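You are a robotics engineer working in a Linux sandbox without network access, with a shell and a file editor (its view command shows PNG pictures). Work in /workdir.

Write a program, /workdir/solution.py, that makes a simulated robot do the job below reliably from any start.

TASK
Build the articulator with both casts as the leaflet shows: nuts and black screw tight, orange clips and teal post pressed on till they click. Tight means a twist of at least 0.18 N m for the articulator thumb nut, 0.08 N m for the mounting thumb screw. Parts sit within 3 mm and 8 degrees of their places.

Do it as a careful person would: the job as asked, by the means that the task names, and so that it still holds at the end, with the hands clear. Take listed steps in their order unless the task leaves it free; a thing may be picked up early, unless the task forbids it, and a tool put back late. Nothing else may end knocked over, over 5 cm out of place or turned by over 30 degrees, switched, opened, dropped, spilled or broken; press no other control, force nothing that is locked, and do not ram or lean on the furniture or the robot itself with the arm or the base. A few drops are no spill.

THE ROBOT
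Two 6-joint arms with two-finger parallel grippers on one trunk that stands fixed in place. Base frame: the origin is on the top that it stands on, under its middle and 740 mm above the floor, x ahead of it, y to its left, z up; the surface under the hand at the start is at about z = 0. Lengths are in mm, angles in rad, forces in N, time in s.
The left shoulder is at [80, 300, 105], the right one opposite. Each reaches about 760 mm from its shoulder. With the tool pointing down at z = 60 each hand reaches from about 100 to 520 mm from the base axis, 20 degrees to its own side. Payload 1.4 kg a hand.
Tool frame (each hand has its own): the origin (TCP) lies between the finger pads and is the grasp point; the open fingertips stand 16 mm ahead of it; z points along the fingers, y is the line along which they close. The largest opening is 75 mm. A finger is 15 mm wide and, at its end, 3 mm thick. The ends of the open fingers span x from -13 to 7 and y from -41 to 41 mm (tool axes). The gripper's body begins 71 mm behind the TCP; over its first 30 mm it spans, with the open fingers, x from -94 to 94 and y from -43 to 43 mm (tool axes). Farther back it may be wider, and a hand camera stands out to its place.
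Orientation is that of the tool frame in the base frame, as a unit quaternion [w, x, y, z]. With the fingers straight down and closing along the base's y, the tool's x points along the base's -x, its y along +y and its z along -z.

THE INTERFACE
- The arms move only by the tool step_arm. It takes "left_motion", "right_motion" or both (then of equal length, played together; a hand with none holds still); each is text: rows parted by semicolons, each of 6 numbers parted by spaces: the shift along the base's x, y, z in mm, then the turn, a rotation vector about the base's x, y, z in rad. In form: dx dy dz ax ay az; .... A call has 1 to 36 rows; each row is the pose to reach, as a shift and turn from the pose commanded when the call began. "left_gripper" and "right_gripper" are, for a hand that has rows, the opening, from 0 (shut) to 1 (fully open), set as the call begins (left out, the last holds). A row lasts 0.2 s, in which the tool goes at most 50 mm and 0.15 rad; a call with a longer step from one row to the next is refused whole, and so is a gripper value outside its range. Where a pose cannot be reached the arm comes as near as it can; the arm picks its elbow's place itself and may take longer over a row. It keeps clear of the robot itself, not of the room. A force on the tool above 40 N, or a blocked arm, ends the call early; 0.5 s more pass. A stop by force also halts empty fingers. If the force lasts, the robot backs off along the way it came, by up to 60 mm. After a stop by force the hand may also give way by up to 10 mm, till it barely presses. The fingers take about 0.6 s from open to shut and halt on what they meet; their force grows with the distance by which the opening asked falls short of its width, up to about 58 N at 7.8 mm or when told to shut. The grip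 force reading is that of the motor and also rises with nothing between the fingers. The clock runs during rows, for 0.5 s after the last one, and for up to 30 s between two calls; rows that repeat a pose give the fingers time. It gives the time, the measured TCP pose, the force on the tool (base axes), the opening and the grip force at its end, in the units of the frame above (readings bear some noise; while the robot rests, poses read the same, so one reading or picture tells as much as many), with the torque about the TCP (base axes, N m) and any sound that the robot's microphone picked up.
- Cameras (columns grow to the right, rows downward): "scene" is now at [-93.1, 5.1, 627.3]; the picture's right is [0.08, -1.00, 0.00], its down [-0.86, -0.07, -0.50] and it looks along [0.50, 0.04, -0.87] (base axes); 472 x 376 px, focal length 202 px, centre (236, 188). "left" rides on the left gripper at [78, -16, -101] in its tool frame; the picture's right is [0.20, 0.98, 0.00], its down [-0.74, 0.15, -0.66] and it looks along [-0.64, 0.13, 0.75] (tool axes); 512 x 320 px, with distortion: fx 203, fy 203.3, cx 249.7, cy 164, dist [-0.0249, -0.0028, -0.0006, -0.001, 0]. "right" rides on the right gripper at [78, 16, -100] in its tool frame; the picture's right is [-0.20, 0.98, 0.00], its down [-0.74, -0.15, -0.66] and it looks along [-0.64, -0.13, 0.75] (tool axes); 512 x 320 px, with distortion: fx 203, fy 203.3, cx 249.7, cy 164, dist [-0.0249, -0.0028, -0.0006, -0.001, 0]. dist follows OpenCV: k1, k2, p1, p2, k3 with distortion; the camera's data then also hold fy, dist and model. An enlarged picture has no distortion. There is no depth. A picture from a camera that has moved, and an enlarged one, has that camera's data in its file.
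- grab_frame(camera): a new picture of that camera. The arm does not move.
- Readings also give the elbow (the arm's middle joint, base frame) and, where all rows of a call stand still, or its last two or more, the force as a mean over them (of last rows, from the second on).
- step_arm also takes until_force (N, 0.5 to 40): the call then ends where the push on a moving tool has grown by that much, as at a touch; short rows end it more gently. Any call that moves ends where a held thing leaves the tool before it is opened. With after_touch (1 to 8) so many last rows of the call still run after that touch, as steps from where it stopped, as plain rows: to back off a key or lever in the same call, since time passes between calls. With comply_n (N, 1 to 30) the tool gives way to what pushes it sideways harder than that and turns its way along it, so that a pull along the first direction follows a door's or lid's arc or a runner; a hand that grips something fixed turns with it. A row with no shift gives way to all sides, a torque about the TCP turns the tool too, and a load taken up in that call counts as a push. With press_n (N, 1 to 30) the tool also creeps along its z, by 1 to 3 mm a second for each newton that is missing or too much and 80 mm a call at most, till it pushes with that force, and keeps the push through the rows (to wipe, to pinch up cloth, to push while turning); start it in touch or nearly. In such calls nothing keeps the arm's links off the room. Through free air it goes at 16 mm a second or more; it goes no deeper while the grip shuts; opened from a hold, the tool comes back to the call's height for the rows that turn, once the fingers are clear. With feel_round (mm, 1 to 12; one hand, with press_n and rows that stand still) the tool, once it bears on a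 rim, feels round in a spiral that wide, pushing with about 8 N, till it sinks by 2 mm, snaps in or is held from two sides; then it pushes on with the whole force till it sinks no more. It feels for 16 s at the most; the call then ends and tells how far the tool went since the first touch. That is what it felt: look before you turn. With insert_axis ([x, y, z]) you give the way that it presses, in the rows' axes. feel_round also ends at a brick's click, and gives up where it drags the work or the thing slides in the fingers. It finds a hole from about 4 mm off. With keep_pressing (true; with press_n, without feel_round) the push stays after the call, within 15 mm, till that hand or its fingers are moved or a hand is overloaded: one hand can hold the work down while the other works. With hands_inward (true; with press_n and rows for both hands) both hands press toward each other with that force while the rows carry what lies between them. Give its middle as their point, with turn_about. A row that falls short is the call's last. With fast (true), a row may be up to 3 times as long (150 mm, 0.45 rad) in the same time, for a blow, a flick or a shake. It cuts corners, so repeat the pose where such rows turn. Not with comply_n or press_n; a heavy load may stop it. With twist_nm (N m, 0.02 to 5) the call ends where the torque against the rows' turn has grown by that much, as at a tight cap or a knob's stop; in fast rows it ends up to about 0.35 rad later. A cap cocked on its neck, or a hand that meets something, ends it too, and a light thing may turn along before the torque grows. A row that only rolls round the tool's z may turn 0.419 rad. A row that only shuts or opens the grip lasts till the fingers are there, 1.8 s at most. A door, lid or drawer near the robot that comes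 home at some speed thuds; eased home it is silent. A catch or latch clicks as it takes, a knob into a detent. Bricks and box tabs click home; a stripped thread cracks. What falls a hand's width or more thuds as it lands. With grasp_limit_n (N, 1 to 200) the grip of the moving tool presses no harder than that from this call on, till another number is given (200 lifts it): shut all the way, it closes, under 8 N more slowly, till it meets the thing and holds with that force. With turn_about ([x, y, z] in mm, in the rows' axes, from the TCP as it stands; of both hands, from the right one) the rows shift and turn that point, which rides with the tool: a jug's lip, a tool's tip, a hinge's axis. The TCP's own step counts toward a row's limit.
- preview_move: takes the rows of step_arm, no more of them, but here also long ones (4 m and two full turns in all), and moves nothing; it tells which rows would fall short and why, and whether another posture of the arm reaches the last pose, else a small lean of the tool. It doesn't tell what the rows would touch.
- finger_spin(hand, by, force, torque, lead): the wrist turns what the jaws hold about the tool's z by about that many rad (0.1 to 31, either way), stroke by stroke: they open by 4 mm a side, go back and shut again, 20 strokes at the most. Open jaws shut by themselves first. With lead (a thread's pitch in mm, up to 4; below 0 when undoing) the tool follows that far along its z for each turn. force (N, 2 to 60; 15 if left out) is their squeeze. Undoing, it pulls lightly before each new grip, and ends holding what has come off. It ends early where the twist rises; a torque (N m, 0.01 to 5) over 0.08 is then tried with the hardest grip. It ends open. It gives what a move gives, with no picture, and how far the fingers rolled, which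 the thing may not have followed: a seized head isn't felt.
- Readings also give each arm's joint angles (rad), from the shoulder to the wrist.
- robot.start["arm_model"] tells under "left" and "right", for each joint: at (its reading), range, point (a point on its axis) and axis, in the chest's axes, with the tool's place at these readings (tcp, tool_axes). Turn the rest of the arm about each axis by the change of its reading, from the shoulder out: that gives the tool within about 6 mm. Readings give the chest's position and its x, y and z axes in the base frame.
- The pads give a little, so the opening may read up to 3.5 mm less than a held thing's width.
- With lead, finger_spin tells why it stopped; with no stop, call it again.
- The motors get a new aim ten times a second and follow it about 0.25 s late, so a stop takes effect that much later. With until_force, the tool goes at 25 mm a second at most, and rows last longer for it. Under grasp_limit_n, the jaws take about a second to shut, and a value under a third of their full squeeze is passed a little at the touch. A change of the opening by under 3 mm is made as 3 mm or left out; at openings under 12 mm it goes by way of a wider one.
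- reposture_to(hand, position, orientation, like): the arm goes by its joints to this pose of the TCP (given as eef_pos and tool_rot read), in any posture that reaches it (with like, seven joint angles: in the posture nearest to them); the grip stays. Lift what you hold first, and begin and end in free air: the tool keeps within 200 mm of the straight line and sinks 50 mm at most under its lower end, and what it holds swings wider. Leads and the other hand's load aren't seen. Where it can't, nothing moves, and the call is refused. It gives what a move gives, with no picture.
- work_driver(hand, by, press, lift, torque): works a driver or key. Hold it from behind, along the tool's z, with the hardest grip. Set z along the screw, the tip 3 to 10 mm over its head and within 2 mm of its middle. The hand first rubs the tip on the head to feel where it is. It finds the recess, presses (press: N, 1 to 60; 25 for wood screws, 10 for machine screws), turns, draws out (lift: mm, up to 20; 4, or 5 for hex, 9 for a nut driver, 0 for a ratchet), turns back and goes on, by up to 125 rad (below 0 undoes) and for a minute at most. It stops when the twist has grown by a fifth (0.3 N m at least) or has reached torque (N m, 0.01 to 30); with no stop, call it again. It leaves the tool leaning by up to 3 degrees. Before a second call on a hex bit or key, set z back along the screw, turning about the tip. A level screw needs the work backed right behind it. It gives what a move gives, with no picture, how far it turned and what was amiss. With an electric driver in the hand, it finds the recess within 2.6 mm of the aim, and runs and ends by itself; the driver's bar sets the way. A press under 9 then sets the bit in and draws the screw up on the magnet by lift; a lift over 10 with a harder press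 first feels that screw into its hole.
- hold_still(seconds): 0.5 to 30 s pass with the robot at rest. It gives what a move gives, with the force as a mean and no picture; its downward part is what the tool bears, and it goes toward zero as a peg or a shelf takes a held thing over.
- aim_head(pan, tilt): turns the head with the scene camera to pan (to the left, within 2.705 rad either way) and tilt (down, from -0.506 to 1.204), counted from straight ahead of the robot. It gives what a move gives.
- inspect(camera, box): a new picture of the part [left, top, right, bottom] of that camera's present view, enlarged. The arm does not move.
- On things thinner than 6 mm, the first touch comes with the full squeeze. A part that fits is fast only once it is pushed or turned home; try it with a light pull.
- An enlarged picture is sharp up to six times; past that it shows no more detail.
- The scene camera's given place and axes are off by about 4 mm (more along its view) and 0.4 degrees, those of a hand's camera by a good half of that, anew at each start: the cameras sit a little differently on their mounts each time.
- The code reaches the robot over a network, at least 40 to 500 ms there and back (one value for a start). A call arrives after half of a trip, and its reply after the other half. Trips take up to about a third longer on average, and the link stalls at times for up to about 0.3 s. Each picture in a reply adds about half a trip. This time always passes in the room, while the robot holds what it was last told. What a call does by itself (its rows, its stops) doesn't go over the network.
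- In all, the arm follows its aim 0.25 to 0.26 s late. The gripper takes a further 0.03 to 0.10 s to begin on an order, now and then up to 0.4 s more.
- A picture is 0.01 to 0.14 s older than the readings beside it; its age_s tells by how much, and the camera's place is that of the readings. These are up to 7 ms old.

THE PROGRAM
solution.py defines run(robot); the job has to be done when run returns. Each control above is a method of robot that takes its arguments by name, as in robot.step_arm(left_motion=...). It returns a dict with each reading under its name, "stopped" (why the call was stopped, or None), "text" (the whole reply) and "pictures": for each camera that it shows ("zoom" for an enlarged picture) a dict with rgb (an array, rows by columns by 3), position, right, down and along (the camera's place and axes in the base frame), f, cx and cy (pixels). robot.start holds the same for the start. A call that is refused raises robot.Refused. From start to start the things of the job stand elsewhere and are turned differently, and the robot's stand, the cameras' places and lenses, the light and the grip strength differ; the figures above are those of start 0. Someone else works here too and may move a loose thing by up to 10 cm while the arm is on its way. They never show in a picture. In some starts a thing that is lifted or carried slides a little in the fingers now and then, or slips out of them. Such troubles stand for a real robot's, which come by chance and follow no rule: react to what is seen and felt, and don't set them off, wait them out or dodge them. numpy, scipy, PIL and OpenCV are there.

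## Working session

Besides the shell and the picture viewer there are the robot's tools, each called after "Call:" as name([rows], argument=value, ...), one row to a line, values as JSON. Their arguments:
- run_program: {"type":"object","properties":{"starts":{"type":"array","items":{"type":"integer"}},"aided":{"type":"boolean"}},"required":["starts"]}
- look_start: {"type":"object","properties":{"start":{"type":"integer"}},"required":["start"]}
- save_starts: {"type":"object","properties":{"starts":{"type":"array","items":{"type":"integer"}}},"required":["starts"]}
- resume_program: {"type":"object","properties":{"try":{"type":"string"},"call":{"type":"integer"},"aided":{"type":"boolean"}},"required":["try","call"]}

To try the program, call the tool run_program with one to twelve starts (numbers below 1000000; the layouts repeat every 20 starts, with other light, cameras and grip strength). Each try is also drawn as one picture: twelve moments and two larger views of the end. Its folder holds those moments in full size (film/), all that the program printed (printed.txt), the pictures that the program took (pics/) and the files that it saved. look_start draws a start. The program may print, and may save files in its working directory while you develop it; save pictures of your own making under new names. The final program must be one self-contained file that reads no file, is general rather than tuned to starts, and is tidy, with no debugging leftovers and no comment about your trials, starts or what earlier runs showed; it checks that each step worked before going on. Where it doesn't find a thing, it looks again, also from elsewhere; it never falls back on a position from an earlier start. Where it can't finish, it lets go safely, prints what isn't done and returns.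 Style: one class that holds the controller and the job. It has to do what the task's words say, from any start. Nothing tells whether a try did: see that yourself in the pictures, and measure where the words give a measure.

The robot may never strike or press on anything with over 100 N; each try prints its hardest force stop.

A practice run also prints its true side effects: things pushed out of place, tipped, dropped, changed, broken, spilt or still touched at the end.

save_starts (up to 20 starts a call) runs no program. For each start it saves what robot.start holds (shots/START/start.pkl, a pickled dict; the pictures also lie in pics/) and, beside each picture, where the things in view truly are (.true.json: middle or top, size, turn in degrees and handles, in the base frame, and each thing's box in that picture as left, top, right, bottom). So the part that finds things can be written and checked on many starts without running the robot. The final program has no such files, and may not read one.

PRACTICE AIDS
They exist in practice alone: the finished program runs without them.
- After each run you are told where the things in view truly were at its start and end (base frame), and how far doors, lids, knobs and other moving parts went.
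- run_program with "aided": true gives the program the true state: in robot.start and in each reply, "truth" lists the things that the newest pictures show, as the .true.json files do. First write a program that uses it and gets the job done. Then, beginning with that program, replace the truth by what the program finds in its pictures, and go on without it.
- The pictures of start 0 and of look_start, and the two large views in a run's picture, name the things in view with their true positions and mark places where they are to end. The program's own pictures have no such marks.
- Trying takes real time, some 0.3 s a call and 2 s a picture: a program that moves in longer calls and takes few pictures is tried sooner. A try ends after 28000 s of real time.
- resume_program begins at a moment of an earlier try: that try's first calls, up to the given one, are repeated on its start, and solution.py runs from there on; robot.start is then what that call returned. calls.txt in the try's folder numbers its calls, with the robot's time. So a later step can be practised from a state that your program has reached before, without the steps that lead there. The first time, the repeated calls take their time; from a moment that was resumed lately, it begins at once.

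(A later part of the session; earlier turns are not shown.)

```bash
cd /workdir && sed -n 1,300p src/see.py
```

```text
# ---------------------------------------------------------------------------------------------- the robot

JOINTS = [0, 1, 3, 4, 5, 6]                                    # the real ones among the seven that are read
LINK_WEIGHTS = 9.81e-3 * np.array([0, 1.47, 0.98, 0.47, 0.4, 0.7])     # N m for each mm of lever
SAG = DEG * np.array([0, 0.055, 0.12, 0.5, 1.0, 0])           # bending behind the encoders, for each N m
PLAY = DEG * np.array([0.12, 0.07, 0.07, 0.12, 0.12, 0.12])   # what a joint's reading is off by, anew each move
STICKING = np.array([7, 11, 10, 12, 10, 8]) / 1000            # a joint's way back that undoes its friction
STIFFNESS = np.array([80, 80, 80, 10, 10, 10])                 # of the joints, in N m for each rad
LINKS = [link_shape(60, 50), link_shape(264, 42), link_shape(252, 38), link_shape(110, 45)]
WIDEST = 75.0
MAT_TOP = 8.0


def arm_links(points):
    """Column, upper arm, forearm and wrist as shapes with their poses, from the points of the joints."""
    ends = [(points[0] - [0, 0, 30], points[0]), points[1:3], points[2:4], points[[3, 5]]]
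    turns = [cross(np.array([0, 0, 1.0]), unit(b - a)) for a, b in ends]
    return [(link, pose(a, turn(unit(axis) * np.arctan2(norm(axis), unit(b - a)[2]))))
            for link, (a, b), axis in zip(LINKS, ends, turns)]


class Builder:
    """The controller and the job."""

    def __init__(self, robot):
        self.robot = robot
        self.random = np.random.default_rng(0)
        self.state, self.spread = np.zeros(0), np.zeros((0, 0))
        self.hands = [self.new_hand(side) for side in ("left", "right")]
        self.head = self.new_frame("scene", None, np.eye(4), [4, 4, 8], [0.4] * 3)
        self.mat, self.base, self.holder = (self.new_thing(k, k.name) for k in (MAT, BASE, HOLDER))
        self.parts = [self.new_thing(step[0], f"{step[0].name} ({n + 1})") for n, step in enumerate(LEAFLET)]
        for part, (_, x, y, z, degrees) in zip(self.parts, LEAFLET):
            part.place, part.proud = flat(x, y, z, degrees * DEG), part.kind.proud
        self.upper_arm = next(part for part in self.parts if part.kind is ARM)
        self.things = [self.mat, self.base, self.holder] + self.parts
        self.mat_colours, self.trestles, self.balked = {}, [], []
        self.done, self.clicked = 0, False
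        self.read(robot.start)

    # ------------------------------------------------------------------ what is known, and how well

    def new_slot(self, deviations, values=0.0):
        first = len(self.state)
        self.state = np.r_[self.state, values + np.zeros(6)]
        self.spread = np.pad(self.spread, (0, 6))
        self.spread[first:, first:] = np.diag(np.square(deviations))
        return slice(first, first + 6)

    def new_frame(self, name, parent, anchor, shift=(0, 0, 0), degrees=(0, 0, 0)):
        slot = self.new_slot(np.r_[shift, DEG * np.array(degrees)])
        return Record(name=name, parent=parent, anchor=anchor, slot=slot)

    def new_thing(self, its_kind, name):
        thing = self.new_frame(name, None, None)
        thing.kind, thing.known, thing.fallen = its_kind, False, False
        return thing

    def new_hand(self, side):
        start = self.robot.start
        model = start["arm_model"][side]
        points = np.array(model["point"])[JOINTS]
        u, _, vt = np.linalg.svd(np.transpose(model["tool_axes"]))
        low, high = np.array(model["range"])[JOINTS].T
        hand = Record(
            name=side, zero=np.array(model["at"])[JOINTS], low=low + 0.04, high=high - 0.04,
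            points=points - points[0], axes=unit(np.array(model["axis"])[JOINTS]),
            tool=pose(model["tcp"] - points[0], u @ vt), held=None, grip=None, shapes={}, lag=np.zeros(6),
            foot=self.new_frame("foot", None, pose(points[0] + start["chest position"]), [5] * 3, [1.2] * 3),
            offset=self.new_slot([3 * DEG] * 6), sag=self.new_slot(0.5 * SAG, SAG), play=self.new_slot(PLAY))
        hand.joints = hand.aim = np.array(start[side + "_joint angles"])[JOINTS]
        read_pose = hand.foot.anchor @ self.kinematics(hand, hand.joints)[0]
        mount = inverse(read_pose) @ camera_pose(start["pictures"][side])
        hand.camera = self.new_frame(side, hand, mount, [2.5] * 3, [0.4] * 3)
        return hand

    def forget(self, slot, deviations):
        self.state[slot] = self.spread[slot] = self.spread[:, slot] = 0
        self.spread[slot, slot] = np.diag(np.square(deviations))

    def loosen(self, frame, shift, degrees, axes=np.eye(4)):
        """Allows for a frame having moved by about so much, along and about axes given in the frame."""
        carry = adjoint(axes) * np.r_[shift, DEG * np.array(degrees)]
        self.spread[frame.slot, frame.slot] += carry @ carry.T

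    def jostle(self, part, across, down, degrees):
        """Allows for a part having slid on what it lies on, and having turned about the vertical."""
        level = pose(part.kind.shape.middle, self.where(part)[:3, :3].T)
        self.loosen(part, (across, across, down), (3 * down, 3 * down, degrees), level)

    def assume(self, thing, where, shift, degrees):
        thing.parent, thing.anchor, thing.known = None, where, True
        self.forget(thing.slot, np.r_[shift, DEG * np.array(degrees)])

    def lose(self, part, fallen):
        """Notes that a part has to be looked for again, and whether it may then lie anyhow."""
        self.assume(part, self.where(part), (0, 0, 0), (0, 0, 0))
        part.known, part.fallen = False, part.fallen or fallen

    def attach(self, thing, parent):
        """From now on the thing rides with the parent (None: with nothing), where it is now."""
        (where, its_rates), (parent_pose, parent_rates) = self.locate(thing), self.locate(parent)
        change = np.eye(len(self.state))
        change[thing.slot] = adjoint(inverse(where)) @ (its_rates - parent_rates)
        self.spread = change @ self.spread @ change.T
        self.state[thing.slot] = 0
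        thing.parent, thing.anchor = parent, inverse(parent_pose) @ where

    def expect(self, thing, relative, shift, degrees):
        """Takes in that a thing lies at about this pose in its parent's frame."""
        miss = inverse(thing.anchor @ twist(self.state[thing.slot])) @ relative
        noise = np.diag(np.square(np.r_[shift, DEG * np.array(degrees)]))
        gain = self.spread[:, thing.slot] @ np.linalg.inv(self.spread[thing.slot, thing.slot] + noise)
        self.state += gain @ np.r_[miss[:3, 3], rotvec(miss)]
        self.spread -= gain @ self.spread[thing.slot]

    @staticmethod
    def kinematics(hand, joints):
        """The tool's pose and the joints' points and axes for a perfect arm, in its foot's frame."""
        frame, points, axes = np.eye(4), [], []
        for point, axis, angle in zip(hand.points, hand.axes, joints - hand.zero):
            points.append(apply(frame, point))
            axes.append(frame[:3, :3] @ axis)
            rotation = turn(axis * angle)
            frame = frame @ pose(point - rotation @ point, rotation)
        return frame @ hand.tool, np.array(points), np.array(axes)

    def posture(self, hand, joints):
        """The true arm at these readings: tool pose, joint points, joint screws and gravity's torques."""
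        tool, points, axes = self.kinematics(hand, joints)
        centres = np.vstack([points[0], (points[1:4] + points[2:5]) / 2, points[5], apply(tool, [-44, 0, -85])])
        levers = np.array([LINK_WEIGHTS[j:] @ (centres[j:] - points[j]) for j in range(6)])
        torques = (cross(levers, np.array([0, 0, -1.0])) * axes).sum(1)
        bent = joints + self.state[hand.offset] + self.state[hand.sag] * torques
        tool, points, axes = self.kinematics(hand, bent)
        foot = hand.foot.anchor @ twist(self.state[hand.foot.slot])
        points, axes = apply(foot, points), axes @ foot[:3, :3].T
        return foot @ tool, points, np.c_[cross(points, axes), axes].T, torques

    def joints(self, hand):
        return hand.joints + self.state[hand.play]

    def locate(self, frame):
        """The pose of a frame or a hand's tool, and the twist (base axes) that each state entry gives it."""
        if frame is None:
            return np.eye(4), np.zeros((6, len(self.state)))
        if frame in self.hands:
            where, _, screws, torques = self.posture(frame, self.joints(frame))
            rates = self.locate(frame.foot)[1]
            rates[:, frame.offset] = rates[:, frame.play] = screws
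            rates[:, frame.sag] = screws * torques
            return where, rates
        where, rates = self.locate(frame.parent)
        where = where @ frame.anchor @ twist(self.state[frame.slot])
        rates[:, frame.slot] += adjoint(where)
        return where, rates

    def where(self, frame):
        if frame is None:
            return np.eye(4)
        if frame in self.hands:
            return self.posture(frame, self.joints(frame))[0]
        return self.where(frame.parent) @ frame.anchor @ twist(self.state[frame.slot])

    def relative(self, frame, to):
        """As locate, but in another frame's axes."""
        (where, rates), (other, other_rates) = self.locate(frame), self.locate(to)
        return inverse(other) @ where, adjoint(inverse(other)) @ (rates - other_rates)

    def read(self, reply):
        for hand in self.hands:
            joints = np.array(reply[hand.name + "_joint angles"])[JOINTS]
            if (joints != hand.joints).any():
                self.forget(hand.play, PLAY)
                self.spread[hand.offset, hand.offset] += np.diag(np.abs(joints - hand.joints)) * (0.04 * DEG) ** 2
            hand.joints, hand.force, hand.torque = joints, reply[hand.name + "_wrist_force"], reply[hand.name + "_ft_torque"]
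            hand.width = reply[hand.name + "_gripper_width"]
            hand.body = self.gripper(hand, hand.width)

    @staticmethod
    def gripper(hand, opening):
        opening = round(float(np.clip(opening, 0.5, WIDEST + 1)), 1)
        if opening not in hand.shapes:
            hand.shapes[opening] = gripper_shape(opening, hand.camera.anchor)
        return hand.shapes[opening]

    def call(self, control, **arguments):
        reply = getattr(self.robot, control)(**arguments)
        if "left_joint angles" in reply:
            self.read(reply)
        self.clicked |= any(sound in str(reply.get("heard")) for sound in ("snap", "click"))
        return reply

    # ------------------------------------------------------------------ fitting the models to a picture

    def shown(self):
        return [t for t in self.things if t.known and (t.parent is not self.base or self.base.known)]

    def family(self, thing):
        return [thing] + [t for t in self.things if t.parent is thing]

    def bodies(self, view, without=()):
        """All that may hide something in this view, as shapes with their poses in the camera's frame."""
        found = [(t.kind.shape, self.where(t)) for t in self.shown() if t is not self.mat and t not in without]
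        for hand in self.hands:
            found += [(hand.body, self.where(hand))] + arm_links(self.posture(hand, self.joints(hand))[1])
        back = inverse(self.where(view.camera))
        return [(body, back @ where) for body, where in found]

    def outlines(self, view, things, spacing=4, fingers=False):
        """The visible outline of each thing, and if asked of the empty fingers before a hand's camera."""
        wanted = [(t, t.kind.shape, t.kind.rough) for t in things]
        hand = view.camera.parent
        if fingers and hand and not hand.held and hand.width > 25:
            wanted.append((hand, hand.body, 0.25))
        found = []
        for frame, body, rough in wanted:
            where, rates = self.relative(frame, view.camera)
            points, normals = outline(view, body, where, spacing)
            found.append(Record(frame=frame, points=points, normals=normals, rates=rates, rough=rough))
        visible = ~hidden(np.vstack([line.points for line in found]), self.bodies(view))
        for line in found:
            keep, visible = np.split(visible, [len(line.points)])
            line.points, line.normals = line.points[keep], line.normals[keep]
        return [line for line in found if len(line.points) > 3]

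    def climb(self, sights, tries, finest=0.3):
        """Searches six standard normal values for those that put some outlines best on edges, to so many pixels.
        Each sight has a view, points and normals in it, and the twists that the six values give the points.
        Returns the values and their score."""
        def pixels(sight):
            six = draws @ sight.twists.T
            return project(sight.view, sight.points + six[:, None, :3] + cross(six[:, None, 3:], sight.points))

        draws = self.random.normal(size=(tries, 6))
        draws[0] = 0
        extent = np.median([np.median(norm(moved - moved[0])) for moved in map(pixels, sights)])
        step = 0.4
        while True:
            blur = 4 if extent * step > 7 else 2 if extent * step > 2.5 else 1
            scores = np.average([edge_score(s.view, pixels(s), s.normals, blur) for s in sights], 0,
                                [len(s.points) for s in sights]) - 0.001 * (draws ** 2).sum(1)
            best = np.argsort(-scores)[:tries // 30]
            if extent * step < finest:
                return draws[best[0]], scores[best[0]]
            draws = np.vstack([draws[best], np.repeat(draws[best], 29, 0)
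                               + step * self.random.normal(size=(29 * len(best), 6))])
            step *= 0.55

    def snap(self, view, things, rates, tries=600):
        """Searches the twists that the state's doubt allows for the one that puts the things' outlines best
        on edges, and moves the state there. Rates tells what twist the state gives them. Returns the score."""
        lines = self.outlines(view, things)
        if not lines:
            return 0.0
        every = 1 + sum(len(line.points) for line in lines) // 220
        values, vectors = np.linalg.eigh(rates @ self.spread @ rates.T)
        scale = np.sqrt(np.maximum(values, 1e-12))
        sight = Record(view=view, points=np.vstack([line.points for line in lines])[::every], twists=vectors * scale,
                       normals=np.vstack([line.normals for line in lines])[::every])
        draw, score = self.climb([sight], tries)
        self.state += self.spread @ rates.T @ vectors @ (draw / scale)
        return score

    def measure(self, view, things, share, origin):
        """Each outline's offsets to the edges found near it, as linear equations in the state less origin.

        Three more unknowns for each outline take up what lighting and blur do to all its points alike."""
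        lines = self.outlines(view, things, fingers=self.mat in things)
        for line in lines:
            points, pixels = line.points, project(view, line.points)
            slopes = np.stack([((project(view, points + 0.01 * axis) - pixels) * line.normals).sum(1)
                               for axis in np.eye(3)], 1) / 0.01
            rows = np.c_[slopes, cross(points, slopes)]
            line.noise = np.hypot(0.3, line.rough * norm(slopes))
            doubt = np.sqrt(np.abs(((rows @ (line.rates @ self.spread @ line.rates.T)) * rows).sum(1)))
            line.reach = 1.2 + 2.5 * line.noise + share * np.minimum(2.5 * doubt, 4 + view.focal[0] / 100)
            line.offsets, strength = find_edges(view, pixels, line.normals, line.reach)
            line.valid = strength > 9
            line.target = line.offsets + rows @ (line.rates @ (self.state - origin))
            line.rows = np.c_[rows, line.noise[:, None] * np.c_[np.full(len(rows), 0.5), 0.35 * line.normals]]
            line.misses = line.offsets
        return lines

    def fit(self, view, things, origin):
        """One Kalman step from the state origin, begun at the present state. Returns, for each thing's name,
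        which points of its outline then lie on edges."""
        size = len(self.state)
        for share in (1, 0.5, 0.2, 0):
            lines = self.measure(view, things, share, origin)
            for _ in range(4):
                information, pull, solved = np.zeros((size, size)), np.zeros(size), []
                for line in lines:
                    weights = line.valid / line.noise ** 2 / (1 + len(line.noise) / 60)
                    weights = weights / (1 + (line.misses / (0.35 * line.reach)) ** 2) ** 2
                    normal = (line.rows.T * weights) @ np.c_[line.rows, line.target]
                    extra = np.linalg.solve(normal[6:, 6:9] + np.eye(3), normal[6:])
                    reduced = normal[:6] - normal[:6, 6:9] @ extra
```

```bash
cd /workdir && sed -n 300,600p src/see.py
```

```text
                    reduced = normal[:6] - normal[:6, 6:9] @ extra
                    information += line.rates.T @ reduced[:, :6] @ line.rates
                    pull += line.rates.T @ reduced[:, 9]
                    solved.append(extra)
                posterior = np.linalg.solve(np.eye(size) + self.spread @ information, self.spread)
                self.state = origin + posterior @ pull
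                for line, extra in zip(lines, solved):
                    six = line.rates @ (self.state - origin)
                    line.misses = line.target - line.rows @ np.r_[six, extra[:, 9] - extra[:, :6] @ six]
        self.spread = (posterior + posterior.T) / 2
        return {line.frame.name: line.valid & (np.abs(line.misses) < 2.2 * line.noise) for line in lines}

    def take_in(self, view):
        """Corrects the state with a picture, unless it makes no sense. A part that doesn't fit is searched for
        close by; failing that it is left out, and is unknown if the bare mat shows in its place."""
        origin, prior, things = self.state.copy(), self.spread.copy(), self.shown()
        held = next((t for t in things if t.parent in self.hands), None)
        rates = self.relative(self.mat, view.camera)[1]
        unsure, shifted = np.trace(rates[3:] @ prior @ rates[3:].T) > (0.8 * DEG) ** 2, []
        while True:
            self.state, self.spread = origin.copy(), prior.copy()
            still = [t for t in things if t is not held]
            if unsure:
                self.snap(view, still, rates, 6000)
            for part in (t for t in shifted if t in things):
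                if part is held:
                    self.loosen(held, (4, 0.5, 4), (2, 8, 2), inverse(held.anchor) @ up(8))
                else:
                    self.loosen(part, (1.2, 1.2, 0.2), (0, 0, 1.2))
                self.snap(view, [part], self.relative(part, view.camera)[1], 1500 if part is held else 300)
            view.hits.update(self.fit(view, things, origin))
            shares = [support(view.hits, [t]) for t in still if support(view.hits, [t], None) is not None]
            if unsure and (len(shares) < 3 or np.median(shares) < 0.65):
                self.state, self.spread, view.hits = origin, prior, {}
                return False
            poor = [t for t in things[1:] if support(view.hits, [t], 1) < (0.6 if t in shifted else 0.5)]
            if held in things and held not in poor + shifted:
                change = (self.state - origin)[held.slot]
                poor += [held] * bool(change @ np.linalg.pinv(prior[held.slot, held.slot]) @ change > 16)
            if not poor:
                return True
            for thing in poor:
                if (thing.parent is not None or thing is self.base) and thing not in shifted:
                    shifted.append(thing)
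                else:
                    thing.known = thing.parent is not None or not self.bare(view, thing)
                    things.remove(thing)

    def refit(self, view, thing, shift, degrees):
        """Searches for a thing round where it was thought to be. Tells whether it was found there."""
        state, spread, family = self.state.copy(), self.spread.copy(), self.family(thing)
        self.loosen(thing, shift, degrees, up(thing.kind.shape.high[2] / 2))
        self.snap(view, family, self.relative(thing, view.camera)[1], 4000)
        view.hits.update(self.fit(view, family, state))
        if support(view.hits, family) > 0.72:
            return True
        self.state, self.spread = state, spread
        return False

    # ------------------------------------------------------------------ finding things

    def mat_colour(self, view):
        """The mat's colour as this camera sees it."""
        spots = self.random.uniform(-1, 1, (4000, 3)) * [110, 470, 0]
        spots = apply(self.relative(self.mat, view.camera)[0], spots)
        pixels = project(view, spots)
        free = in_view(view, spots, pixels) & ~hidden(spots, self.bodies(view))
        if free.sum() > 100:
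            colours = sample(view.rgb, pixels[free])
            ranked = colours[np.argsort(blueness(colours))]
            self.mat_colours[view.camera.name] = np.median(ranked[len(ranked) // 2:-len(ranked) // 5], 0)
        return self.mat_colours.get(view.camera.name, self.mat_colours.get("scene"))

    def coloured(self, view, colour):
        middle, spread = colour
        colours = tints(cv2.GaussianBlur(view.rgb, (0, 0), 0.8), self.mat_colour(view))
        return np.float32((np.abs(colours - middle) < spread).all(-1))

    def bare(self, view, thing):
        """Whether most of the thing's place is in sight and shows the mat."""
        solid = thing.kind.shape.solids[0]
        points = apply(self.relative(thing, view.camera)[0], 0.8 * solid.points + 0.2 * solid.points.mean(0))
        pixels = project(view, points)
        seen = in_view(view, points, pixels) & ~hidden(points, self.bodies(view, self.family(thing)))
        return seen.mean() > 0.5 and sample(self.coloured(view, MAT.colour), pixels[seen]).mean() > 0.6

    def covered(self, view, without=()):
        """The pixels that show the robot or a known thing."""
        result = np.zeros(view.rgb.shape[:2], np.uint8)
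        for body, frame in self.bodies(view, without):
            for solid in body.solids:
                points = apply(frame, solid.points)
                points = points[(points[:, 2] > 10) & (norm(points[:, :2]) < 1.75 * points[:, 2])]
                if len(points) > 2:
                    cv2.fillConvexPoly(result, cv2.convexHull(np.int32(np.round(project(view, points)))), 1)
        result[[0, -1]] = result[:, [0, -1]] = 1
        return result > 0

    def colour_map(self, view, thing):
        """1 where the picture has the thing's colour, 0 where not, and in between where that can't be told."""
        stands_in = [self.holder] if thing.kind in (PIN, SCREW) else []
        return np.where(self.covered(view, stands_in), 0.5, self.coloured(view, thing.kind.colour))

    def candidates(self, view, thing):
        """Poses on the mat in which the thing would cover pixels of its own colour, the best first."""
        its_kind, colours = thing.kind, self.colour_map(view, thing)
        solid, centre = its_kind.shape.solids[0], its_kind.shape.middle
        inner = self.random.permutation(solid.points - centre)[:60]
        inner *= np.resize([0.88, 0.88, 0.6], len(inner))[:, None]
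        radius = norm(solid.vertices[:, :2] - centre[:2]).max()
        step = np.clip(radius / 8, 1.5, 4)
        to_camera = self.relative(self.mat, view.camera)[0]
        xs, ys = np.meshgrid(np.arange(-170, 170, step), np.arange(-530, 530, step))
        spots = np.c_[xs.ravel(), ys.ravel(), np.full(xs.size, its_kind.rest + centre[2])]
        seen = apply(to_camera, spots)
        pixels = project(view, seen)
        nearby = cv2.blur(np.float32(colours == 1), (1 + int(view.focal[0] / 40),) * 2)
        spots = spots[in_view(view, seen, pixels) & (sample(nearby, pixels) > 0.15)]
        period = 2 * np.pi / max(its_kind.symmetry, 1)
        found, enough = [np.zeros((0, 5))], 0.7 - 0.02 * len(self.family(thing))
        for yaw in np.arange(0, period, step / radius) if its_kind.symmetry else [0.0]:
            offsets = apply(flat(0, 0, 0, yaw), inner)
            scores = sample(colours, project(view, apply(to_camera, spots[:, None] + offsets))).mean(1)
            found.append(np.c_[spots, np.full(len(spots), yaw), scores][scores > enough])
        found, chosen = np.vstack(found), []
        while len(found) and len(chosen) < 24:
            best = found[found[:, 4].argmax()]
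            chosen.append(self.where(self.mat) @ flat(*best[:4]) @ pose(-centre))
            turned = np.abs((found[:, 3] - best[3] + period / 2) % period - period / 2)
            found = found[(norm(found[:, :2] - best[:2]) > 0.5 * radius) | (turned > 20 * DEG)]
        return self.vacant(thing, chosen)

    def vacant(self, thing, poses):
        """Those of a thing's poses in which it isn't inside another."""
        others = [(t.kind.shape, self.where(t)) for t in self.shown() if t not in (self.mat, self.holder, thing)]
        return [where for where in poses if all(gap(thing.kind.shape, where, *other) > -3 for other in others)]

    def seek(self, view, thing):
        """Looks for an unknown thing anywhere on the mat in this view."""
        state, spread, former = self.state.copy(), self.spread.copy(), thing.anchor
        turning, family, rated = (1 if thing.kind.symmetry else 0), self.family(thing), []
        for where in self.candidates(view, thing):
            for shift, degrees in ((3, 12), (1.5, 3)):
                self.assume(thing, where, (shift, shift, 0), (0, 0, degrees * turning))
                rates = adjoint(inverse(self.where(view.camera))) @ self.locate(thing)[1]
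                score = self.snap(view, family, rates, 300)
                where = self.where(thing)
            rated.append((score, where))
        for _, where in sorted(rated, key=lambda pair: -pair[0])[:2]:
            self.state, self.spread = state.copy(), spread.copy()
            self.assume(thing, where, (2, 2, 0.05), (0.05, 0.05, 3 * turning))
            points = apply(self.relative(thing, view.camera)[0], thing.kind.shape.solids[0].points)
            in_sight = in_view(view, points, project(view, points)) & ~hidden(points, self.bodies(view, family))
            if in_sight.mean() > 0.7 and support(self.fit(view, family, self.state.copy()), family) > 0.66:
                return True
        self.state, self.spread, thing.anchor, thing.known = state, spread, former, False
        return False

    def seek_all(self, view):
        """Looks for every unknown thing that should stand upright, the large ones first so that they can't be
        taken for small ones."""
        unknown = [t for t in self.things[1:] if not (t.known or t.fallen or t.parent)]
        for thing in sorted(unknown, key=lambda t: -norm((t.kind.shape.high - t.kind.shape.low)[:2])):
            if thing.kind is not SCREW or self.holder.known:
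                self.seek(view, thing)

    def find_mat(self, picture):
        """Finds the blue mat in a picture of the head's camera."""
        self.head.anchor = camera_pose(picture)
        view = make_view(picture, self.head)
        grid = np.dstack(np.meshgrid(np.arange(-320, 321, 4.0), np.arange(-720, 721, 4.0), [0.0]))
        best, level = 0.0, None
        for degrees in sorted(range(-30, 31, 2), key=abs):
            frame = flat(300, 0, MAT_TOP, degrees * DEG)
            blue = blueness(sample(view.rgb, project(view, apply(inverse(self.head.anchor) @ frame, grid))))
            level = np.percentile(blue, 91) if level is None else level
            cover = cv2.blur(np.float32(np.abs(blue - level) < 0.07), (60, 240), borderType=cv2.BORDER_CONSTANT)
            if cover.max() > best:
                best, where = cover.max(), frame @ pose(grid[cover > cover.max() - 0.002].mean(0))
        if best < 0.3:
            return False
        self.assume(self.mat, where, (4, 12, 0), (0, 0, 1))
        self.snap(view, [self.mat], self.relative(self.mat, self.head)[1], 1500)
        self.mat.known = support(self.fit(view, [self.mat], self.state.copy()), [self.mat]) > 0.55
        if self.mat.known:
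            self.mat_colour(view)
        return self.mat.known

    # ------------------------------------------------------------------ finding a part that may lie anyhow

    def remember(self, view, part):
        """Keeps with a view what is needed to look for a part in it after the camera has moved on."""
        middle, spread = part.kind.colour
        unlike = [t for t in self.things if (np.abs(np.subtract(t.kind.colour[0], middle))
                                             > 0.7 * np.add(t.kind.colour[1], spread)).any()]
        own = self.coloured(view, part.kind.colour) * (1 - self.coloured(view, WOOD))
        view.colours = np.where(self.covered(view, unlike), 0.45, np.maximum(own, 0.4 * self.covered(view)))
        view.colours = np.float32(view.colours)
        view.back, view.bodies = inverse(self.where(view.camera)), self.bodies(view)
        return view

    @staticmethod
    def hull(views, low, high, step):
        """A grid of points between two corners, and how much the views speak for each having the wanted colour."""
        grid = np.stack(np.meshgrid(*(np.arange(a, b, step) for a, b in zip(low, high)), indexing="ij"), -1)
        votes = np.zeros(grid.shape[:3], np.float32)
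        for view in views:
            points = apply(view.back, grid)
            pixels = project(view, points)
            vote = (sample(view.colours, pixels) - 0.45) * in_view(view, points, pixels)
            votes += np.minimum(vote, 2 * vote)
        return grid, np.where(grid[..., 2] > -step, votes, -1)

    def glimpse(self, views, part, near, tried):
        """The point over the table, away from those tried, that most surely has a part's colour in some views."""
        grid, votes = self.hull(views, (40, -600, 6), (480, 600, 40), 4)
        votes = uniform_filter(votes, int(np.clip(part.kind.shape.size.min() / 4, 2, 4)))
        for point in tried:
            votes[norm(grid[..., :2] - point[:2]) < 45] = -np.inf
        return grid.reshape(-1, 3)[(votes - norm(grid - near) / 400).argmax()]

    def guesses(self, views, part, point):
        """Poses near a point in which a part would have its own colour in all views, the best first."""
        body, is_round = part.kind.shape, part.kind.grips[0][0] is None
        step, reach = np.clip(norm(body.size) / 18, 2, 3.5), norm(body.size) / 2 + 5
        low, high = np.r_[point[:2] - 55, 0], np.r_[point[:2] + 55, 140]
        grid, votes = self.hull(views, low - reach, high + reach, step)
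        centres = np.flatnonzero(((grid > low) & (grid < high)).all(-1))
        rating = uniform_filter(votes, int(body.size.min() / step))
        centres = centres[np.argsort(-rating.ravel()[centres])[:int(150 + 12 * reach)]]
        inner = self.random.permutation(body.solids[0].points - body.middle)[:60]
        inner *= np.resize([0.85, 0.85, 0.55], len(inner))[:, None]
        strides, found = np.array(votes.strides) // votes.itemsize, []
        for rotation in all_round(300, [0] if is_round else np.arange(0, 360 / part.kind.symmetry, 15) * DEG):
            shares = votes.ravel()[centres[:, None] + np.int64(np.round(inner @ rotation.T / step)) @ strides].mean(1)
            where = pose(grid.reshape(-1, 3)[centres[shares.argmax()]], rotation) @ pose(-body.middle)
            found.append((shares.max(), where))
        return [where for _, where in sorted(found, key=lambda guess: -guess[0])]

    @staticmethod
    def colour_share(views, part, where):
        """From 0 to 1: how far a part's own colour shows where it would be in some views."""
        main, shares = part.kind.shape.solids[0].points, []
        for view, inward in product(views, (0.15, 0.5)):
            points = apply(view.back @ where, main + inward * (part.kind.shape.middle - main))
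            pixels = project(view, points)
            shares += list(sample(view.colours, pixels)[in_view(view, points, pixels) & ~hidden(points, view.bodies)])
        return np.sum(shares) / max(len(shares), 2 * len(main))

    def sharpen(self, views, part, where, shift, tries):
        """Fits a part's outline to some views, from a pose that is off by about shift.
        Returns the new pose, its score on edges and the number of outline points in sight."""
        body, sights = part.kind.shape, []
        deviations = np.repeat([shift, min(4 * DEG, 2.5 / body.radius) * shift], 3)
        for view in views:
            frame = view.back @ where
            points, normals = outline(view, body, frame, view.focal[0] * body.radius / 2400)
            keep = ~hidden(points, view.bodies + [(body, frame)])
            if keep.any():
                sights.append(Record(view=view, points=points[keep], normals=normals[keep],
                                     twists=adjoint(frame @ pose(body.middle)) * deviations))
        if not sights:
            return Record(where=where, score=0.0, count=1)
        draw, score = self.climb(sights, tries, shift)
        return Record(where=where @ pose(body.middle) @ twist(draw * deviations) @ pose(-body.middle), score=score,
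                      count=sum(len(sight.points) for sight in sights))

    def over_floor(self, points):
        """How high some points are over the mat, or over the table beside it."""
        points = apply(inverse(self.where(self.mat)), points)
        return points[:, 2] + MAT_TOP * (np.abs(points[:, :2]) > MAT.shape.high[:2] + 3).any(1)

    @staticmethod
    def look_alikes(its_kind):
        """The turns about a part's middle that leave its main solid where it was, or nearly."""
        body, main = its_kind.shape, its_kind.shape.solids[0]
        spins = np.arange(0, 360 / its_kind.symmetry, 15) if its_kind.symmetry else [0]
        turns = [pose(body.middle, turn([roll * DEG, 0, 0]) @ turn([0, 0, spin * DEG])) @ pose(-body.middle)
                 for roll in (0, 90, 180, 270) for spin in spins]
        return [turned for turned in turns if (apply(turned, main.vertices) @ main.normals.T - main.offsets).max() < 2]

    def recognise(self, views, part, point):
        """The likeliest pose of a part near a point, from views from several sides, and its score on edges."""
        poses = self.vacant(part, self.guesses(views, part, point)[:300])
        if not poses:
            return None
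        for shift, tries, kept in ((2, 60, 50), (1.5, 150, 10), (0.7, 150, 1)):
            fits = [self.sharpen(views, part, where, shift, tries) for where in poses]
            poses = [fit.where for fit in sorted(fits, key=lambda fit: (0.4 - fit.score) * fit.count)[:kept]]
        rated = []
        for turned in self.look_alikes(part.kind):
            where = poses[0] @ turned
            for shift in (1.2, 0.5):
                where = self.sharpen(views, part, where, shift, 300).where
            fits = [self.sharpen([view], part, where, 0.3, 150) for view in views]
            count = sum(fit.count for fit in fits)
            sunk = max(-self.over_floor(apply(where, part.kind.shape.points)).min() - 2, 0)
            rated.append(Record(where=where, count=count, score=sum(fit.score * fit.count for fit in fits) / count,
                                prior=2 * (lean(where) < 60 * DEG) - 3 * sunk))
        usual = 0.8 * max(fit.score for fit in rated)
        return max(rated, key=lambda fit: (fit.score - usual) * fit.count + fit.prior)
```

```bash
cd /workdir && sed -n 1,450p src/act.py
```

```text
    # ------------------------------------------------------------------ looking

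    def picture(self, camera):
        picture = self.call("grab_frame", camera=camera.name)["pictures"][camera.name]
        view = make_view(picture, camera)
        view.good = self.take_in(view)
        assembly = self.family(self.base)
        if self.base.known and support(view.hits, assembly, 1) < 0.55:
            seen = sum(len(view.hits.get(t.name, [])) for t in assembly)
            self.base.known = seen < 120 or self.refit(view, self.base, (6, 6, 0), (0, 0, 3))
        return view

    def enlarge(self, wide, points):
        """Takes in an enlarged picture of the part of a wide one that shows these points."""
        pixels = project(wide, apply(inverse(self.where(wide.camera)), points))
        pixels = np.clip(pixels, 0, wide.size)
        size = wide.size * np.clip(((np.ptp(pixels, axis=0) + 12) / wide.size).max(), 1 / 6, 0.7)
        corner = np.clip((pixels.min(0) + pixels.max(0) - size) / 2, 0, wide.size - size)
        reply = self.call("inspect", camera=wide.camera.name, box=[int(v) for v in np.r_[corner, corner + size]])
        view = make_view(reply["pictures"]["zoom"], wide.camera)
        view.good = self.take_in(view)
        return view

    def look_at(self, hand, part, also=()):
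        """A wide and a close look at a part, and at more points. Tells whether it is where it was thought."""
        view = self.picture(hand.camera)
        if part.known:
            view = self.enlarge(view, np.vstack([apply(self.where(part), part.kind.shape.points), *also]))
        return part.known and support(view.hits, [part]) > 0.55

    def scan_from_head(self):
        wide, views = self.picture(self.head), []
        for y in (120, -120, -360, 360):
            corners = np.c_[box(300, 320, (0, y)), np.full(4, 20)]
            views.append(self.enlarge(wide, apply(self.where(self.mat), corners)))
            self.seek_all(views[-1])
        return views

    def lookout(self, hand, bearing, facing, radius=215):
        """A tool pose over the hand's side of the table. Both angles are degrees toward the other side."""
        bearing, facing = np.array([bearing, facing]) * (-DEG if hand.name == "left" else DEG)
        place = hand.foot.anchor[:2, 3] + radius * np.array([np.cos(bearing), np.sin(bearing)])
        return pose((*place, 170), pointing_down(facing, 0))

    def scan_from_hand(self, hand, bearing, facing):
        self.travel(hand, self.lookout(hand, bearing, facing), None if hand.held else WIDEST)
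        views = [self.picture(hand.camera)]
        if not views[0].good:
            return []
        self.seek_all(views[0])
        if not all(t.known for t in self.things):
            below = box(210, 150, (0, self.relative(hand, self.mat)[0][1, 3]))
            views.append(self.enlarge(views[0], apply(self.where(self.mat), np.c_[below, np.full(4, 15)])))
            self.seek_all(views[1])
        return views

    def survey(self):
        """Finds everything, and learns each arm's errors from a few postures."""
        for tilt in (1.05, 1.2, 0.85):
            self.call("aim_head", pan=0.0, tilt=tilt)
            if self.find_mat(self.call("grab_frame", camera="scene")["pictures"]["scene"]):
                break
        else:
            raise RuntimeError("the mat isn't in sight")
        self.scan_from_head()
        for hand in self.hands:
            for angles in ((5, 5), (45, 70), (0, 90), (-25, -90)):
                self.scan_from_hand(hand, *angles)
            self.park(hand)

    def viewpoint(self, hand, point, side, part):
        """The cost and the tool's pose of the best look at a point from the arm's side (0), or from its left or
        right (1, -1), with the fingers out of the line of sight."""
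        best = np.inf, None
        for distance, tilt, degrees in product((85, 125, 170), (15, 0, 30), (100, 75, 50)):
            rotation = pointing_down(self.bearing(hand, pose(point)) + side * degrees * DEG, tilt * DEG)
            where = pose(point - rotation @ [13, 0, distance], rotation)
            cost = (distance - 85 + abs(tilt - 15) + 100 - degrees) / 5
            if cost < best[0]:
                cost += self.awkwardness(hand, where, WIDEST, 0, part)
                best = min(best, (cost, where), key=lambda option: option[0])
        return best

    def circle_round(self, part, point):
        """Close views of a point from three sides, and the hand that took them."""
        self.assume(part, pose(point - part.kind.shape.middle), (0, 0, 0), (0, 0, 0))
        part.known, views = False, []
        plans = [(hand, [self.viewpoint(hand, point, side, part) for side in (1, 0, -1)]) for hand in self.hands]
        hand, plan = min(plans, key=lambda pair: sum(min(cost, 60) for cost, _ in pair[1]))
        self.park(self.other(hand))
        around = point + np.c_[circle(min(part.kind.shape.radius, 60) + 45, corners=8), np.zeros(8)]
        for where in (where for cost, where in plan if cost < np.inf):
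            self.travel(hand, where, WIDEST)
            views.append(self.remember(self.enlarge(self.picture(hand.camera), around), part))
        return views, hand

    def examine(self, part, point):
        """Looks for a part that may lie anyhow near a point. Tells whether it was found."""
        for _ in range(3):
            views, hand = self.circle_round(part, point)
            found = self.recognise(views, part, point) if views else None
            share = self.colour_share(views, part, found.where) if found else 0
            if share < 0.5:
                break
            aim, point = point, apply(found.where, part.kind.shape.middle)
            if share > 0.7 and found.score > 0.48 and norm((point - aim)[:2]) < 50:
                self.assume(part, found.where, (0, 0, 0), (0, 0, 0))
                self.jostle(part, 1, 0.5, 2)
                part.fallen, part.known = True, self.look_at(hand, part)
                if part.known:
                    break
        return part.known

    def search(self, thing):
        """Looks for a thing from everywhere until it is found, first where it last was."""
        if thing.known:
            return
        last = np.r_[apply(self.where(self.mat if thing.anchor is None else thing), thing.kind.shape.middle)[:2], 18]
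        if thing.fallen and self.examine(thing, last):
            return
        hands, views = self.hands[::1 if last[1] > 0 else -1], []
        for lookouts in (((-25, -90), (0, 90), (40, 90)), ((20, -70), (0, 0), (55, 55), (-45, -45), (-30, 60))):
            for hand in hands:
                self.park(self.other(hand))
                for angles in lookouts:
                    views += [self.remember(view, thing) for view in self.scan_from_hand(hand, *angles)]
                    if thing.known:
                        return
            self.park(hands[1])
            views += [self.remember(view, thing) for view in self.scan_from_head()]
            tried = []
            while thing in self.parts and not thing.known and len(tried) < 5:
                tried.append(self.glimpse(views, thing, last, tried))
                self.examine(thing, tried[-1])
            if thing.known:
                return
        raise RuntimeError(f"the {thing.name} isn't to be found")

    # ------------------------------------------------------------------ moving an arm

    def other(self, hand):
        return self.hands[hand is self.hands[0]]

    @staticmethod
    def bearing(hand, where):
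        away = where[:2, 3] - hand.foot.anchor[:2, 3]
        return np.arctan2(away[1], away[0])

    def solve(self, hand, goal, joints=None):
        """Readings at which the true tool comes nearest to a pose, and its miss in mm plus degrees."""
        if joints is None:
            bearing = self.bearing(hand, goal)
            roll = (heading(goal) - bearing) % (2 * np.pi) - np.pi
            joints = [bearing * hand.axes[0, 2], 0.4, 1.4, 1.0, 1.57, roll * hand.axes[5, 2]]
            joints = np.clip(joints, hand.low, hand.high)
        last = np.inf
        for _ in range(40):
            where, _, screws, _ = self.posture(hand, joints)
            miss = np.r_[goal[:3, 3] - where[:3, 3], 20 * rotvec(goal @ inverse(where))]
            if norm(miss) < 0.01 or abs(last - norm(miss)) < 0.005 * norm(miss):
                break
            slopes = np.vstack([screws[:3] + cross(screws[3:].T, where[:3, 3]).T, 20 * screws[3:]])
            wish = slopes.T @ miss
            slopes *= ~((joints <= hand.low) & (wish < 0) | (joints >= hand.high) & (wish > 0))
            step = np.linalg.solve(slopes.T @ slopes + np.eye(6), slopes.T @ miss)
            joints = np.clip(joints + step / max(1, np.abs(step).max() / 0.4), hand.low, hand.high)
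            last = norm(miss)
        return joints, norm(miss[:3]) + norm(miss[3:]) / 20 / DEG

    def drive(self, hand, postures, opening=None, rest=2, **options):
        """Takes the arm through postures, one a row or more if need be. Tells whether nothing stopped it."""
        aims, limits = [hand.aim], np.array([48, 0.145]) * (3 if options.get("fast") else 1)
        for joints in postures + postures[-1:] * rest:
            step = inverse(self.kinematics(hand, aims[-1])[0]) @ self.kinematics(hand, joints + hand.lag)[0]
            share = (np.array([norm(step[:3, 3]), norm(rotvec(step))]) / limits).max()
            aims += list(np.linspace(aims[-1], joints + hand.lag, 2 + int(share) + int(share / 1.5))[1:])
        if opening is not None:
            options[hand.name + "_gripper"] = float(np.clip(opening / WIDEST, 0, 1))
        for first in range(1, len(aims), 36):
            origin, rows = self.kinematics(hand, hand.aim)[0], [np.zeros(6)]
            for aim in aims[first:first + 36]:
                where = self.kinematics(hand, aim)[0]
                rotation = rotvec(where @ inverse(origin))
                rotation = min(rotation, rotation - 2 * np.pi * unit(rotation), key=lambda r: norm(r - rows[-1][3:]))
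                rows.append(np.r_[where[:3, 3] - origin[:3, 3], rotation])
            text = "; ".join(" ".join(f"{value:.5f}" for value in row) for row in rows[1:])
            reply = self.call("step_arm", **{hand.name + "_motion": text}, **options)
            self.forget(hand.play, PLAY)
            stopped = reply["stopped"] or any("out of reach" in key for key in reply)
            hand.aim = hand.joints + hand.lag if stopped else aim
            if hand.held and hand.width < 2.5:
                part, hand.held = hand.held, None
                self.lose(part, True)
                raise InterruptedError(f"the {part.name} slipped from the fingers")
            if stopped:
                return False
        return True

    def aimed(self, hand):
        """The posture that the arm is told to have, whatever holds it back."""
        return hand.aim - hand.lag

    def rest_free(self, hand, share=1.0):
        """Notes how far the arm trails its command while it touches nothing."""
        hand.lag = hand.lag + share * (hand.aim - self.joints(hand) - hand.lag)

    def relax(self, hand):
        self.drive(hand, [self.joints(hand)])

    def line(self, hand, joints, goal, step):
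        """Postures that take the tool straight from where these joints have it to a pose."""
        start = self.posture(hand, joints)[0]
        shift, rotation = goal[:3, 3] - start[:3, 3], rotvec(goal @ inverse(start))
        count, postures = 1 + int(max(norm(shift) / step, norm(rotation) / 0.1)), []
        for share in np.arange(1, count + 1) / count:
            where = pose(start[:3, 3] + share * shift, turn(share * rotation) @ start[:3, :3])
            joints = self.solve(hand, where, joints)[0]
            postures.append(joints)
        return postures

    def glide(self, hand, goal, step=8, **options):
        return self.drive(hand, self.line(hand, self.aimed(hand), goal, step), **options)

    def run_up(self, hand, joints):
        """Postures that reach one with every joint turning as it will when the tool goes on down, so that
        friction leaves the same offset each time."""
        lower = self.solve(hand, up(-20) @ self.posture(hand, joints)[0], joints)[0]
        back = np.where(lower > joints - 3e-4, STICKING, -STICKING)
        return [np.clip(joints - share * back, hand.low, hand.high) for share in (1, 1, 1, 0.6, 0.3, 0.1, 0)]

    def gaps(self, hand, where, body, ignore=()):
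        """Distances from the gripper with its tool at a pose, and from what it holds, to each thing."""
        moving = [(body, where)]
        if hand.held:
            moving.append((hand.held.kind.shape, where @ self.relative(hand.held, hand)[0]))
        return np.array([min(gap(*mover, t.kind.shape, self.where(t)) for mover in moving)
                         for t in self.things if t.anchor is not None and t is not hand.held and t not in ignore])

    def self_gap(self, hand, joints, body):
        """By how much the gripper keeps farther from its own arm than the robot demands."""
        as_read, points, _ = self.kinematics(hand, joints)
        return min(gap(body, as_read, *link) - kept for link, kept in zip(arm_links(points), (15, 2)))

    def route(self, hand, goal, body, margin):
        """Tool poses on a way that goes up, round the arm itself, over everything else and ends over a pose."""
        first, last = self.aimed(hand), self.solve(hand, goal)[0]
        start, axis = self.posture(hand, first)[0], hand.foot.anchor[:2, 3]
        count = 2 + int(max(norm(goal[:3, 3] - start[:3, 3]) / 25, np.abs(last - first).max() / 0.1))
        floor = MAT_TOP + 16 + (40 + hand.held.kind.tips if hand.held else 70)
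        floor *= norm(goal[:2, 3] - start[:2, 3]) > 40 or norm(rotvec(goal @ inverse(start))) > 20 * DEG
        nearest = min(190, norm(start[:2, 3] - axis), norm(goal[:2, 3] - axis)) - 1
        stations, joints, height = [], first, 0.0
        for share in np.linspace(0, 1, count):
            where = self.posture(hand, first + share * (last - first))[0]
            where[:3, 3] = start[:3, 3] + share * (goal[:3, 3] - start[:3, 3])
            where[2, 3] = max(where[2, 3], height - 24, floor)
            for _ in range(60):
                joints = self.solve(hand, where, joints)[0]
                if 0 < share < 1 and (norm(where[:2, 3] - axis) < nearest or self.self_gap(hand, joints, body) < margin):
                    where[:2, 3] += 8 * unit(where[:2, 3] - axis)
                elif where[2, 3] < 300 and self.gaps(hand, self.posture(hand, joints)[0], body).min() < 16:
                    where[2, 3] += 6
                else:
                    break
            stations.append(where)
            height = where[2, 3]
        heights = np.array([where[2, 3] for where in stations])
        heights = np.minimum(np.maximum.accumulate(heights), np.maximum.accumulate(heights[::-1])[::-1])
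        padded = np.pad(heights, 1, "edge")
        for where, height in zip(stations, np.maximum.reduce([padded[:-2], heights, padded[2:]])):
            where[2, 3] = height
        return stations

    def travel(self, hand, goal, opening=None):
        """Goes up, over everything in the way and down to a pose."""
        for margin in (12, 30, 45):
            stations = self.route(hand, goal, self.gripper(hand, max(hand.width, opening or 0)), margin)
            if (stations[0] - self.where(hand))[2, 3] > 4:
                self.glide(hand, stations[0], 12, rest=1)
            postures = [self.aimed(hand)]
            for where in stations[1:]:
                postures += self.line(hand, postures[-1], where, 35)
            postures += postures[-1:] * 2 + self.line(hand, postures[-1], goal, 10)
            if self.drive(hand, postures[:-1] + self.run_up(hand, postures[-1]), opening):
                self.rest_free(hand)
                return
        self.balked.append((hand, goal))
        raise InterruptedError(f"the {hand.name} arm was stopped on its way")

    def park(self, hand):
        goal = self.lookout(hand, -40, -40, 250)
        if norm((self.where(hand) - goal)[:3, 3]) > 30:
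            self.travel(hand, goal)

    # ------------------------------------------------------------------ choosing a grip

    def floor_gap(self, where, body):
        corners, sag = outmost(body)
        return (self.over_floor(apply(where, corners)) - sag).min()

    def overhang(self, where, body, part):
        """How far a gripper reaches toward the leaflets behind the mat, beyond both the mat and a part."""
        on_mat = inverse(self.where(self.mat))
        corners = apply(on_mat @ where, outmost(body)[0])
        farthest = apply(on_mat @ self.where(part), part.kind.shape.points)[:, 0].max()
        return max((corners[:, 0] - corners[:, 2] / 3).max() - max(farthest, 115), 0)

    def awkwardness(self, hand, where, opening, rise, part):
        """The cost of working with the tool at a pose, and up to rise above it; infinite if that can't be."""
        body, stretch = self.gripper(hand, opening), norm(where[:2, 3] - hand.foot.anchor[:2, 3])
        overhang = self.overhang(where, body, part)
        if (norm(where[:2, 3] - self.other(hand).foot.anchor[:2, 3]) < 220 or overhang > 25
                or self.floor_gap(where, body) < -1):
            return np.inf
        joints, miss = self.solve(hand, where)
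        if miss > 0.3:
            return np.inf
        higher, miss = self.solve(hand, up(rise) @ where, joints)
        if miss > 0.3:
            return np.inf
        to_itself = min(self.self_gap(hand, joints, body), self.self_gap(hand, higher, body))
        held, hand.held = hand.held, None
        gaps = np.r_[self.gaps(hand, where, body, (part, self.mat)), to_itself + 8]
        hand.held = held
        if gaps.min() < 0.5:
            return np.inf
        slack = np.minimum(np.minimum(joints, higher) - hand.low, hand.high - np.maximum(joints, higher))
        balks = sum(its_hand is hand and norm((failed - where)[:2, 3]) < 12
                    and norm(rotvec(failed @ inverse(where))) < 12 * DEG for its_hand, failed in self.balked)
        return ((np.maximum(12 - gaps, 0) ** 2).sum() / 20 + 150 * (np.maximum(0.25 - slack, 0) ** 2).sum()
                + 0.3 * joints[5] ** 2 + (stretch / 350) ** 2 + overhang ** 2 / 15 + 3 * max(2 - to_itself, 0)
                + 30 * balks)

    def to_take(self, grip, part, where):
        tool = where @ grip.tool
        if tool[2, 2] > -0.5:
            return np.inf
        return self.awkwardness(grip.hand, tool, grip.width + 10, 40, part) + 60 * tool[2, 1] ** 2

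    def to_seat(self, grip, part, seat):
        return self.awkwardness(grip.hand, seat @ grip.tool, grip.width + 10, part.kind.entry + 8, part)

    @staticmethod
    def likenesses(its_kind):
        count = its_kind.symmetry or 24
        return [flat(0, 0, 0, 2 * np.pi * k / count) for k in range(count)]

    def grips(self, its_kind):
        """Each way to hold a part, the best tilts first. Those alike but for the part's symmetry share a key."""
        for tilt in sorted((0, 5, 10, 15, 20, 25, 30, 35, 42), key=lambda t: abs(t - its_kind.tilt)):
            for direction, x, y, width in its_kind.grips:
                for degrees in range(0, 360, 15) if direction is None else [direction]:
                    rotation = pointing_down(degrees * DEG, tilt * DEG)
                    tip = np.array([x, y, its_kind.tips + 6 * np.sin(tilt * DEG)])
                    for hand in self.hands:
                        yield Record(hand=hand, tool=pose(tip - rotation @ [-1, 0, 16], rotation), width=width,
                                     cost=((tilt - its_kind.tilt) / 10) ** 2,
                                     key=(hand.name, tilt, x, degrees if its_kind.symmetry else 0))

    @staticmethod
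    def pinches(its_kind, lies):
        """Each way for the fingers to close on a part: a frame in it whose y is that line, and the width."""
        body, level = its_kind.shape, np.arctan2(lies[2, 1], lies[2, 0])
        for direction, x, y, width, z in [(*grip, body.middle[2]) for grip in its_kind.grips] + its_kind.spare:
            for yaw in level + np.arange(0, 360, 15) * DEG if direction is None else [direction * DEG]:
                yield flat(x, y, z, yaw), width
        for sign, (axis, width) in product(BOTH, (([0, 0, 90 * DEG], body.size[0]), ([90 * DEG, 0, 0], body.size[2]))):
            if width < 63:
                yield pose(body.middle, turn(sign * np.array(axis))), width

    def odd_grips(self, part, lies):
        """Each way to take a part from above however it lies, with the fingertips as low as they can go."""
        for (pinch, width), tilt in product(self.pinches(part.kind, lies), range(-175, 181, 5)):
            tool = lies @ pinch @ pose(rotation=pointing_down(0, tilt * DEG)) @ pose((1, 0, -16))
            if tool[2, 2] > -0.6 or abs(tool[2, 1]) > 0.45:
                continue
            for hand in self.hands:
                depth = min(self.floor_gap(tool, self.gripper(hand, width + 18)) - 1.2, 6)
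                in_part = inverse(lies) @ raised(tool, -depth)
                if depth > -2.5 and gap(self.gripper(hand, width + 4), in_part, part.kind.shape, np.eye(4)) > 0:
                    cost = max(2 - depth, 0) ** 2 / 3 + norm(pinch[:3, 3] - part.kind.shape.middle) / 5
                    yield Record(hand=hand, tool=in_part, width=width, tilt=tilt, cost=cost, key=in_part.tobytes() + hand.name.encode())

    def choose_grip(self, part, lies, seat):
        """The best grip to take a part where it lies and put it on a seat; either pose may be None.
        What can't be stood up first is held at a steeper slant if need be."""
        best, at_seat, grips = Record(cost=np.inf), {}, list(self.grips(part.kind))
        if not part.kind.stands and part.fallen:
            for grip in self.odd_grips(part, lies):
                if abs(grip.tilt) < 65 and abs(grip.tool[2, 1]) < 0.1:
                    grip.cost += ((grip.tilt - 15) / 15) ** 2
                    grips.append(grip)
        for grip in grips:
            if grip.cost + at_seat.get(grip.key, 0) >= best.cost:
                continue
            if lies is not None:
                grip.cost += self.to_take(grip, part, lies)
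            if seat is not None and grip.cost < best.cost:
                if grip.key not in at_seat:
                    at_seat[grip.key] = min(self.to_seat(grip, part, seat @ turned)
                                            for turned in self.likenesses(part.kind))
                grip.cost += at_seat[grip.key]
            if grip.cost < best.cost:
                best = grip
        return best

    def room(self, part, where):
        taken = [(t.kind.shape, self.where(t)) for t in self.things[1:] if t.anchor is not None and t is not part]
        return min(gap(part.kind.shape, where, *other) for other in taken + self.trestles)

    def free_spots(self, part, hands):
        """Places on the mat with room for a part, those that the hands reach best first."""
        spots = [self.where(self.mat) @ flat(x, y, 0) for x in range(-70, 71, 35) for y in range(-400, 401, 40)]
        spots = [spot for spot in spots if self.room(part, spot) > 24]
        return sorted(spots, key=lambda spot: sum((norm((spot - h.foot.anchor)[:2, 3]) - 280) ** 2 for h in hands))

    def to_lay(self, grip, part, where):
        return self.to_take(grip, part, where) if self.room(part, where) > 15 else np.inf

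    def changeover(self, part, seat):
        """A grip and a free pose on the mat to bring a part to, from where it is easily taken to its seat."""
        first, second = self.choose_grip(part, self.where(part), None), self.choose_grip(part, None, seat)
        best = np.inf, first, None
        if first.cost + second.cost == np.inf:
            return best
        for spot in self.free_spots(part, (first.hand, second.hand))[:6]:
            poses = [spot @ flat(0, 0, 0, degrees * DEG) for degrees in range(0, 360, 30)]
            down, again = (np.array([self.to_lay(grip, part, where) for where in poses]) for grip in (first, second))
            alike = part.kind.symmetry or len(poses)
            costs = first.cost + second.cost + down + np.tile(again.reshape(alike, -1).min(0), alike)
            if costs.min() < best[0]:
                best = costs.min(), first, poses[costs.argmin()]
        return best

    def stances(self, part, grip):
        """Costs and poses in which a held part touches a floor at the origin and can be let go, with the hand
        tilted along x. It should come to rest upright, else on its side, and topple little to get there."""
        body, (corners, sag) = part.kind.shape, outmost(self.gripper(grip.hand, grip.width + 10))
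        topples = np.arctan2(body.size[:2].min() / 2, body.middle[2]) * part.kind.stands
        found = []
        for tilt, roll in product(range(-60, 61, 5), (0, 45, -45)):
            where = pose(rotation=turn([roll * DEG, 0, 0]) @ pointing_down(0, tilt * DEG) @ grip.tool[:3, :3].T)
            where[:3, 3] = -apply(where, body.middle)
            where[2, 3] -= apply(where, body.points)[:, 2].min()
            slant = lean(where) / DEG
            if part.kind in (SLEEVE, WAX):
                slant = min(slant, 180 - slant)
            cost = min(40 + 1.5 * abs(slant - 90), 80 + 1.5 * (180 - slant))
            if slant * DEG < topples - 7 * DEG:
```

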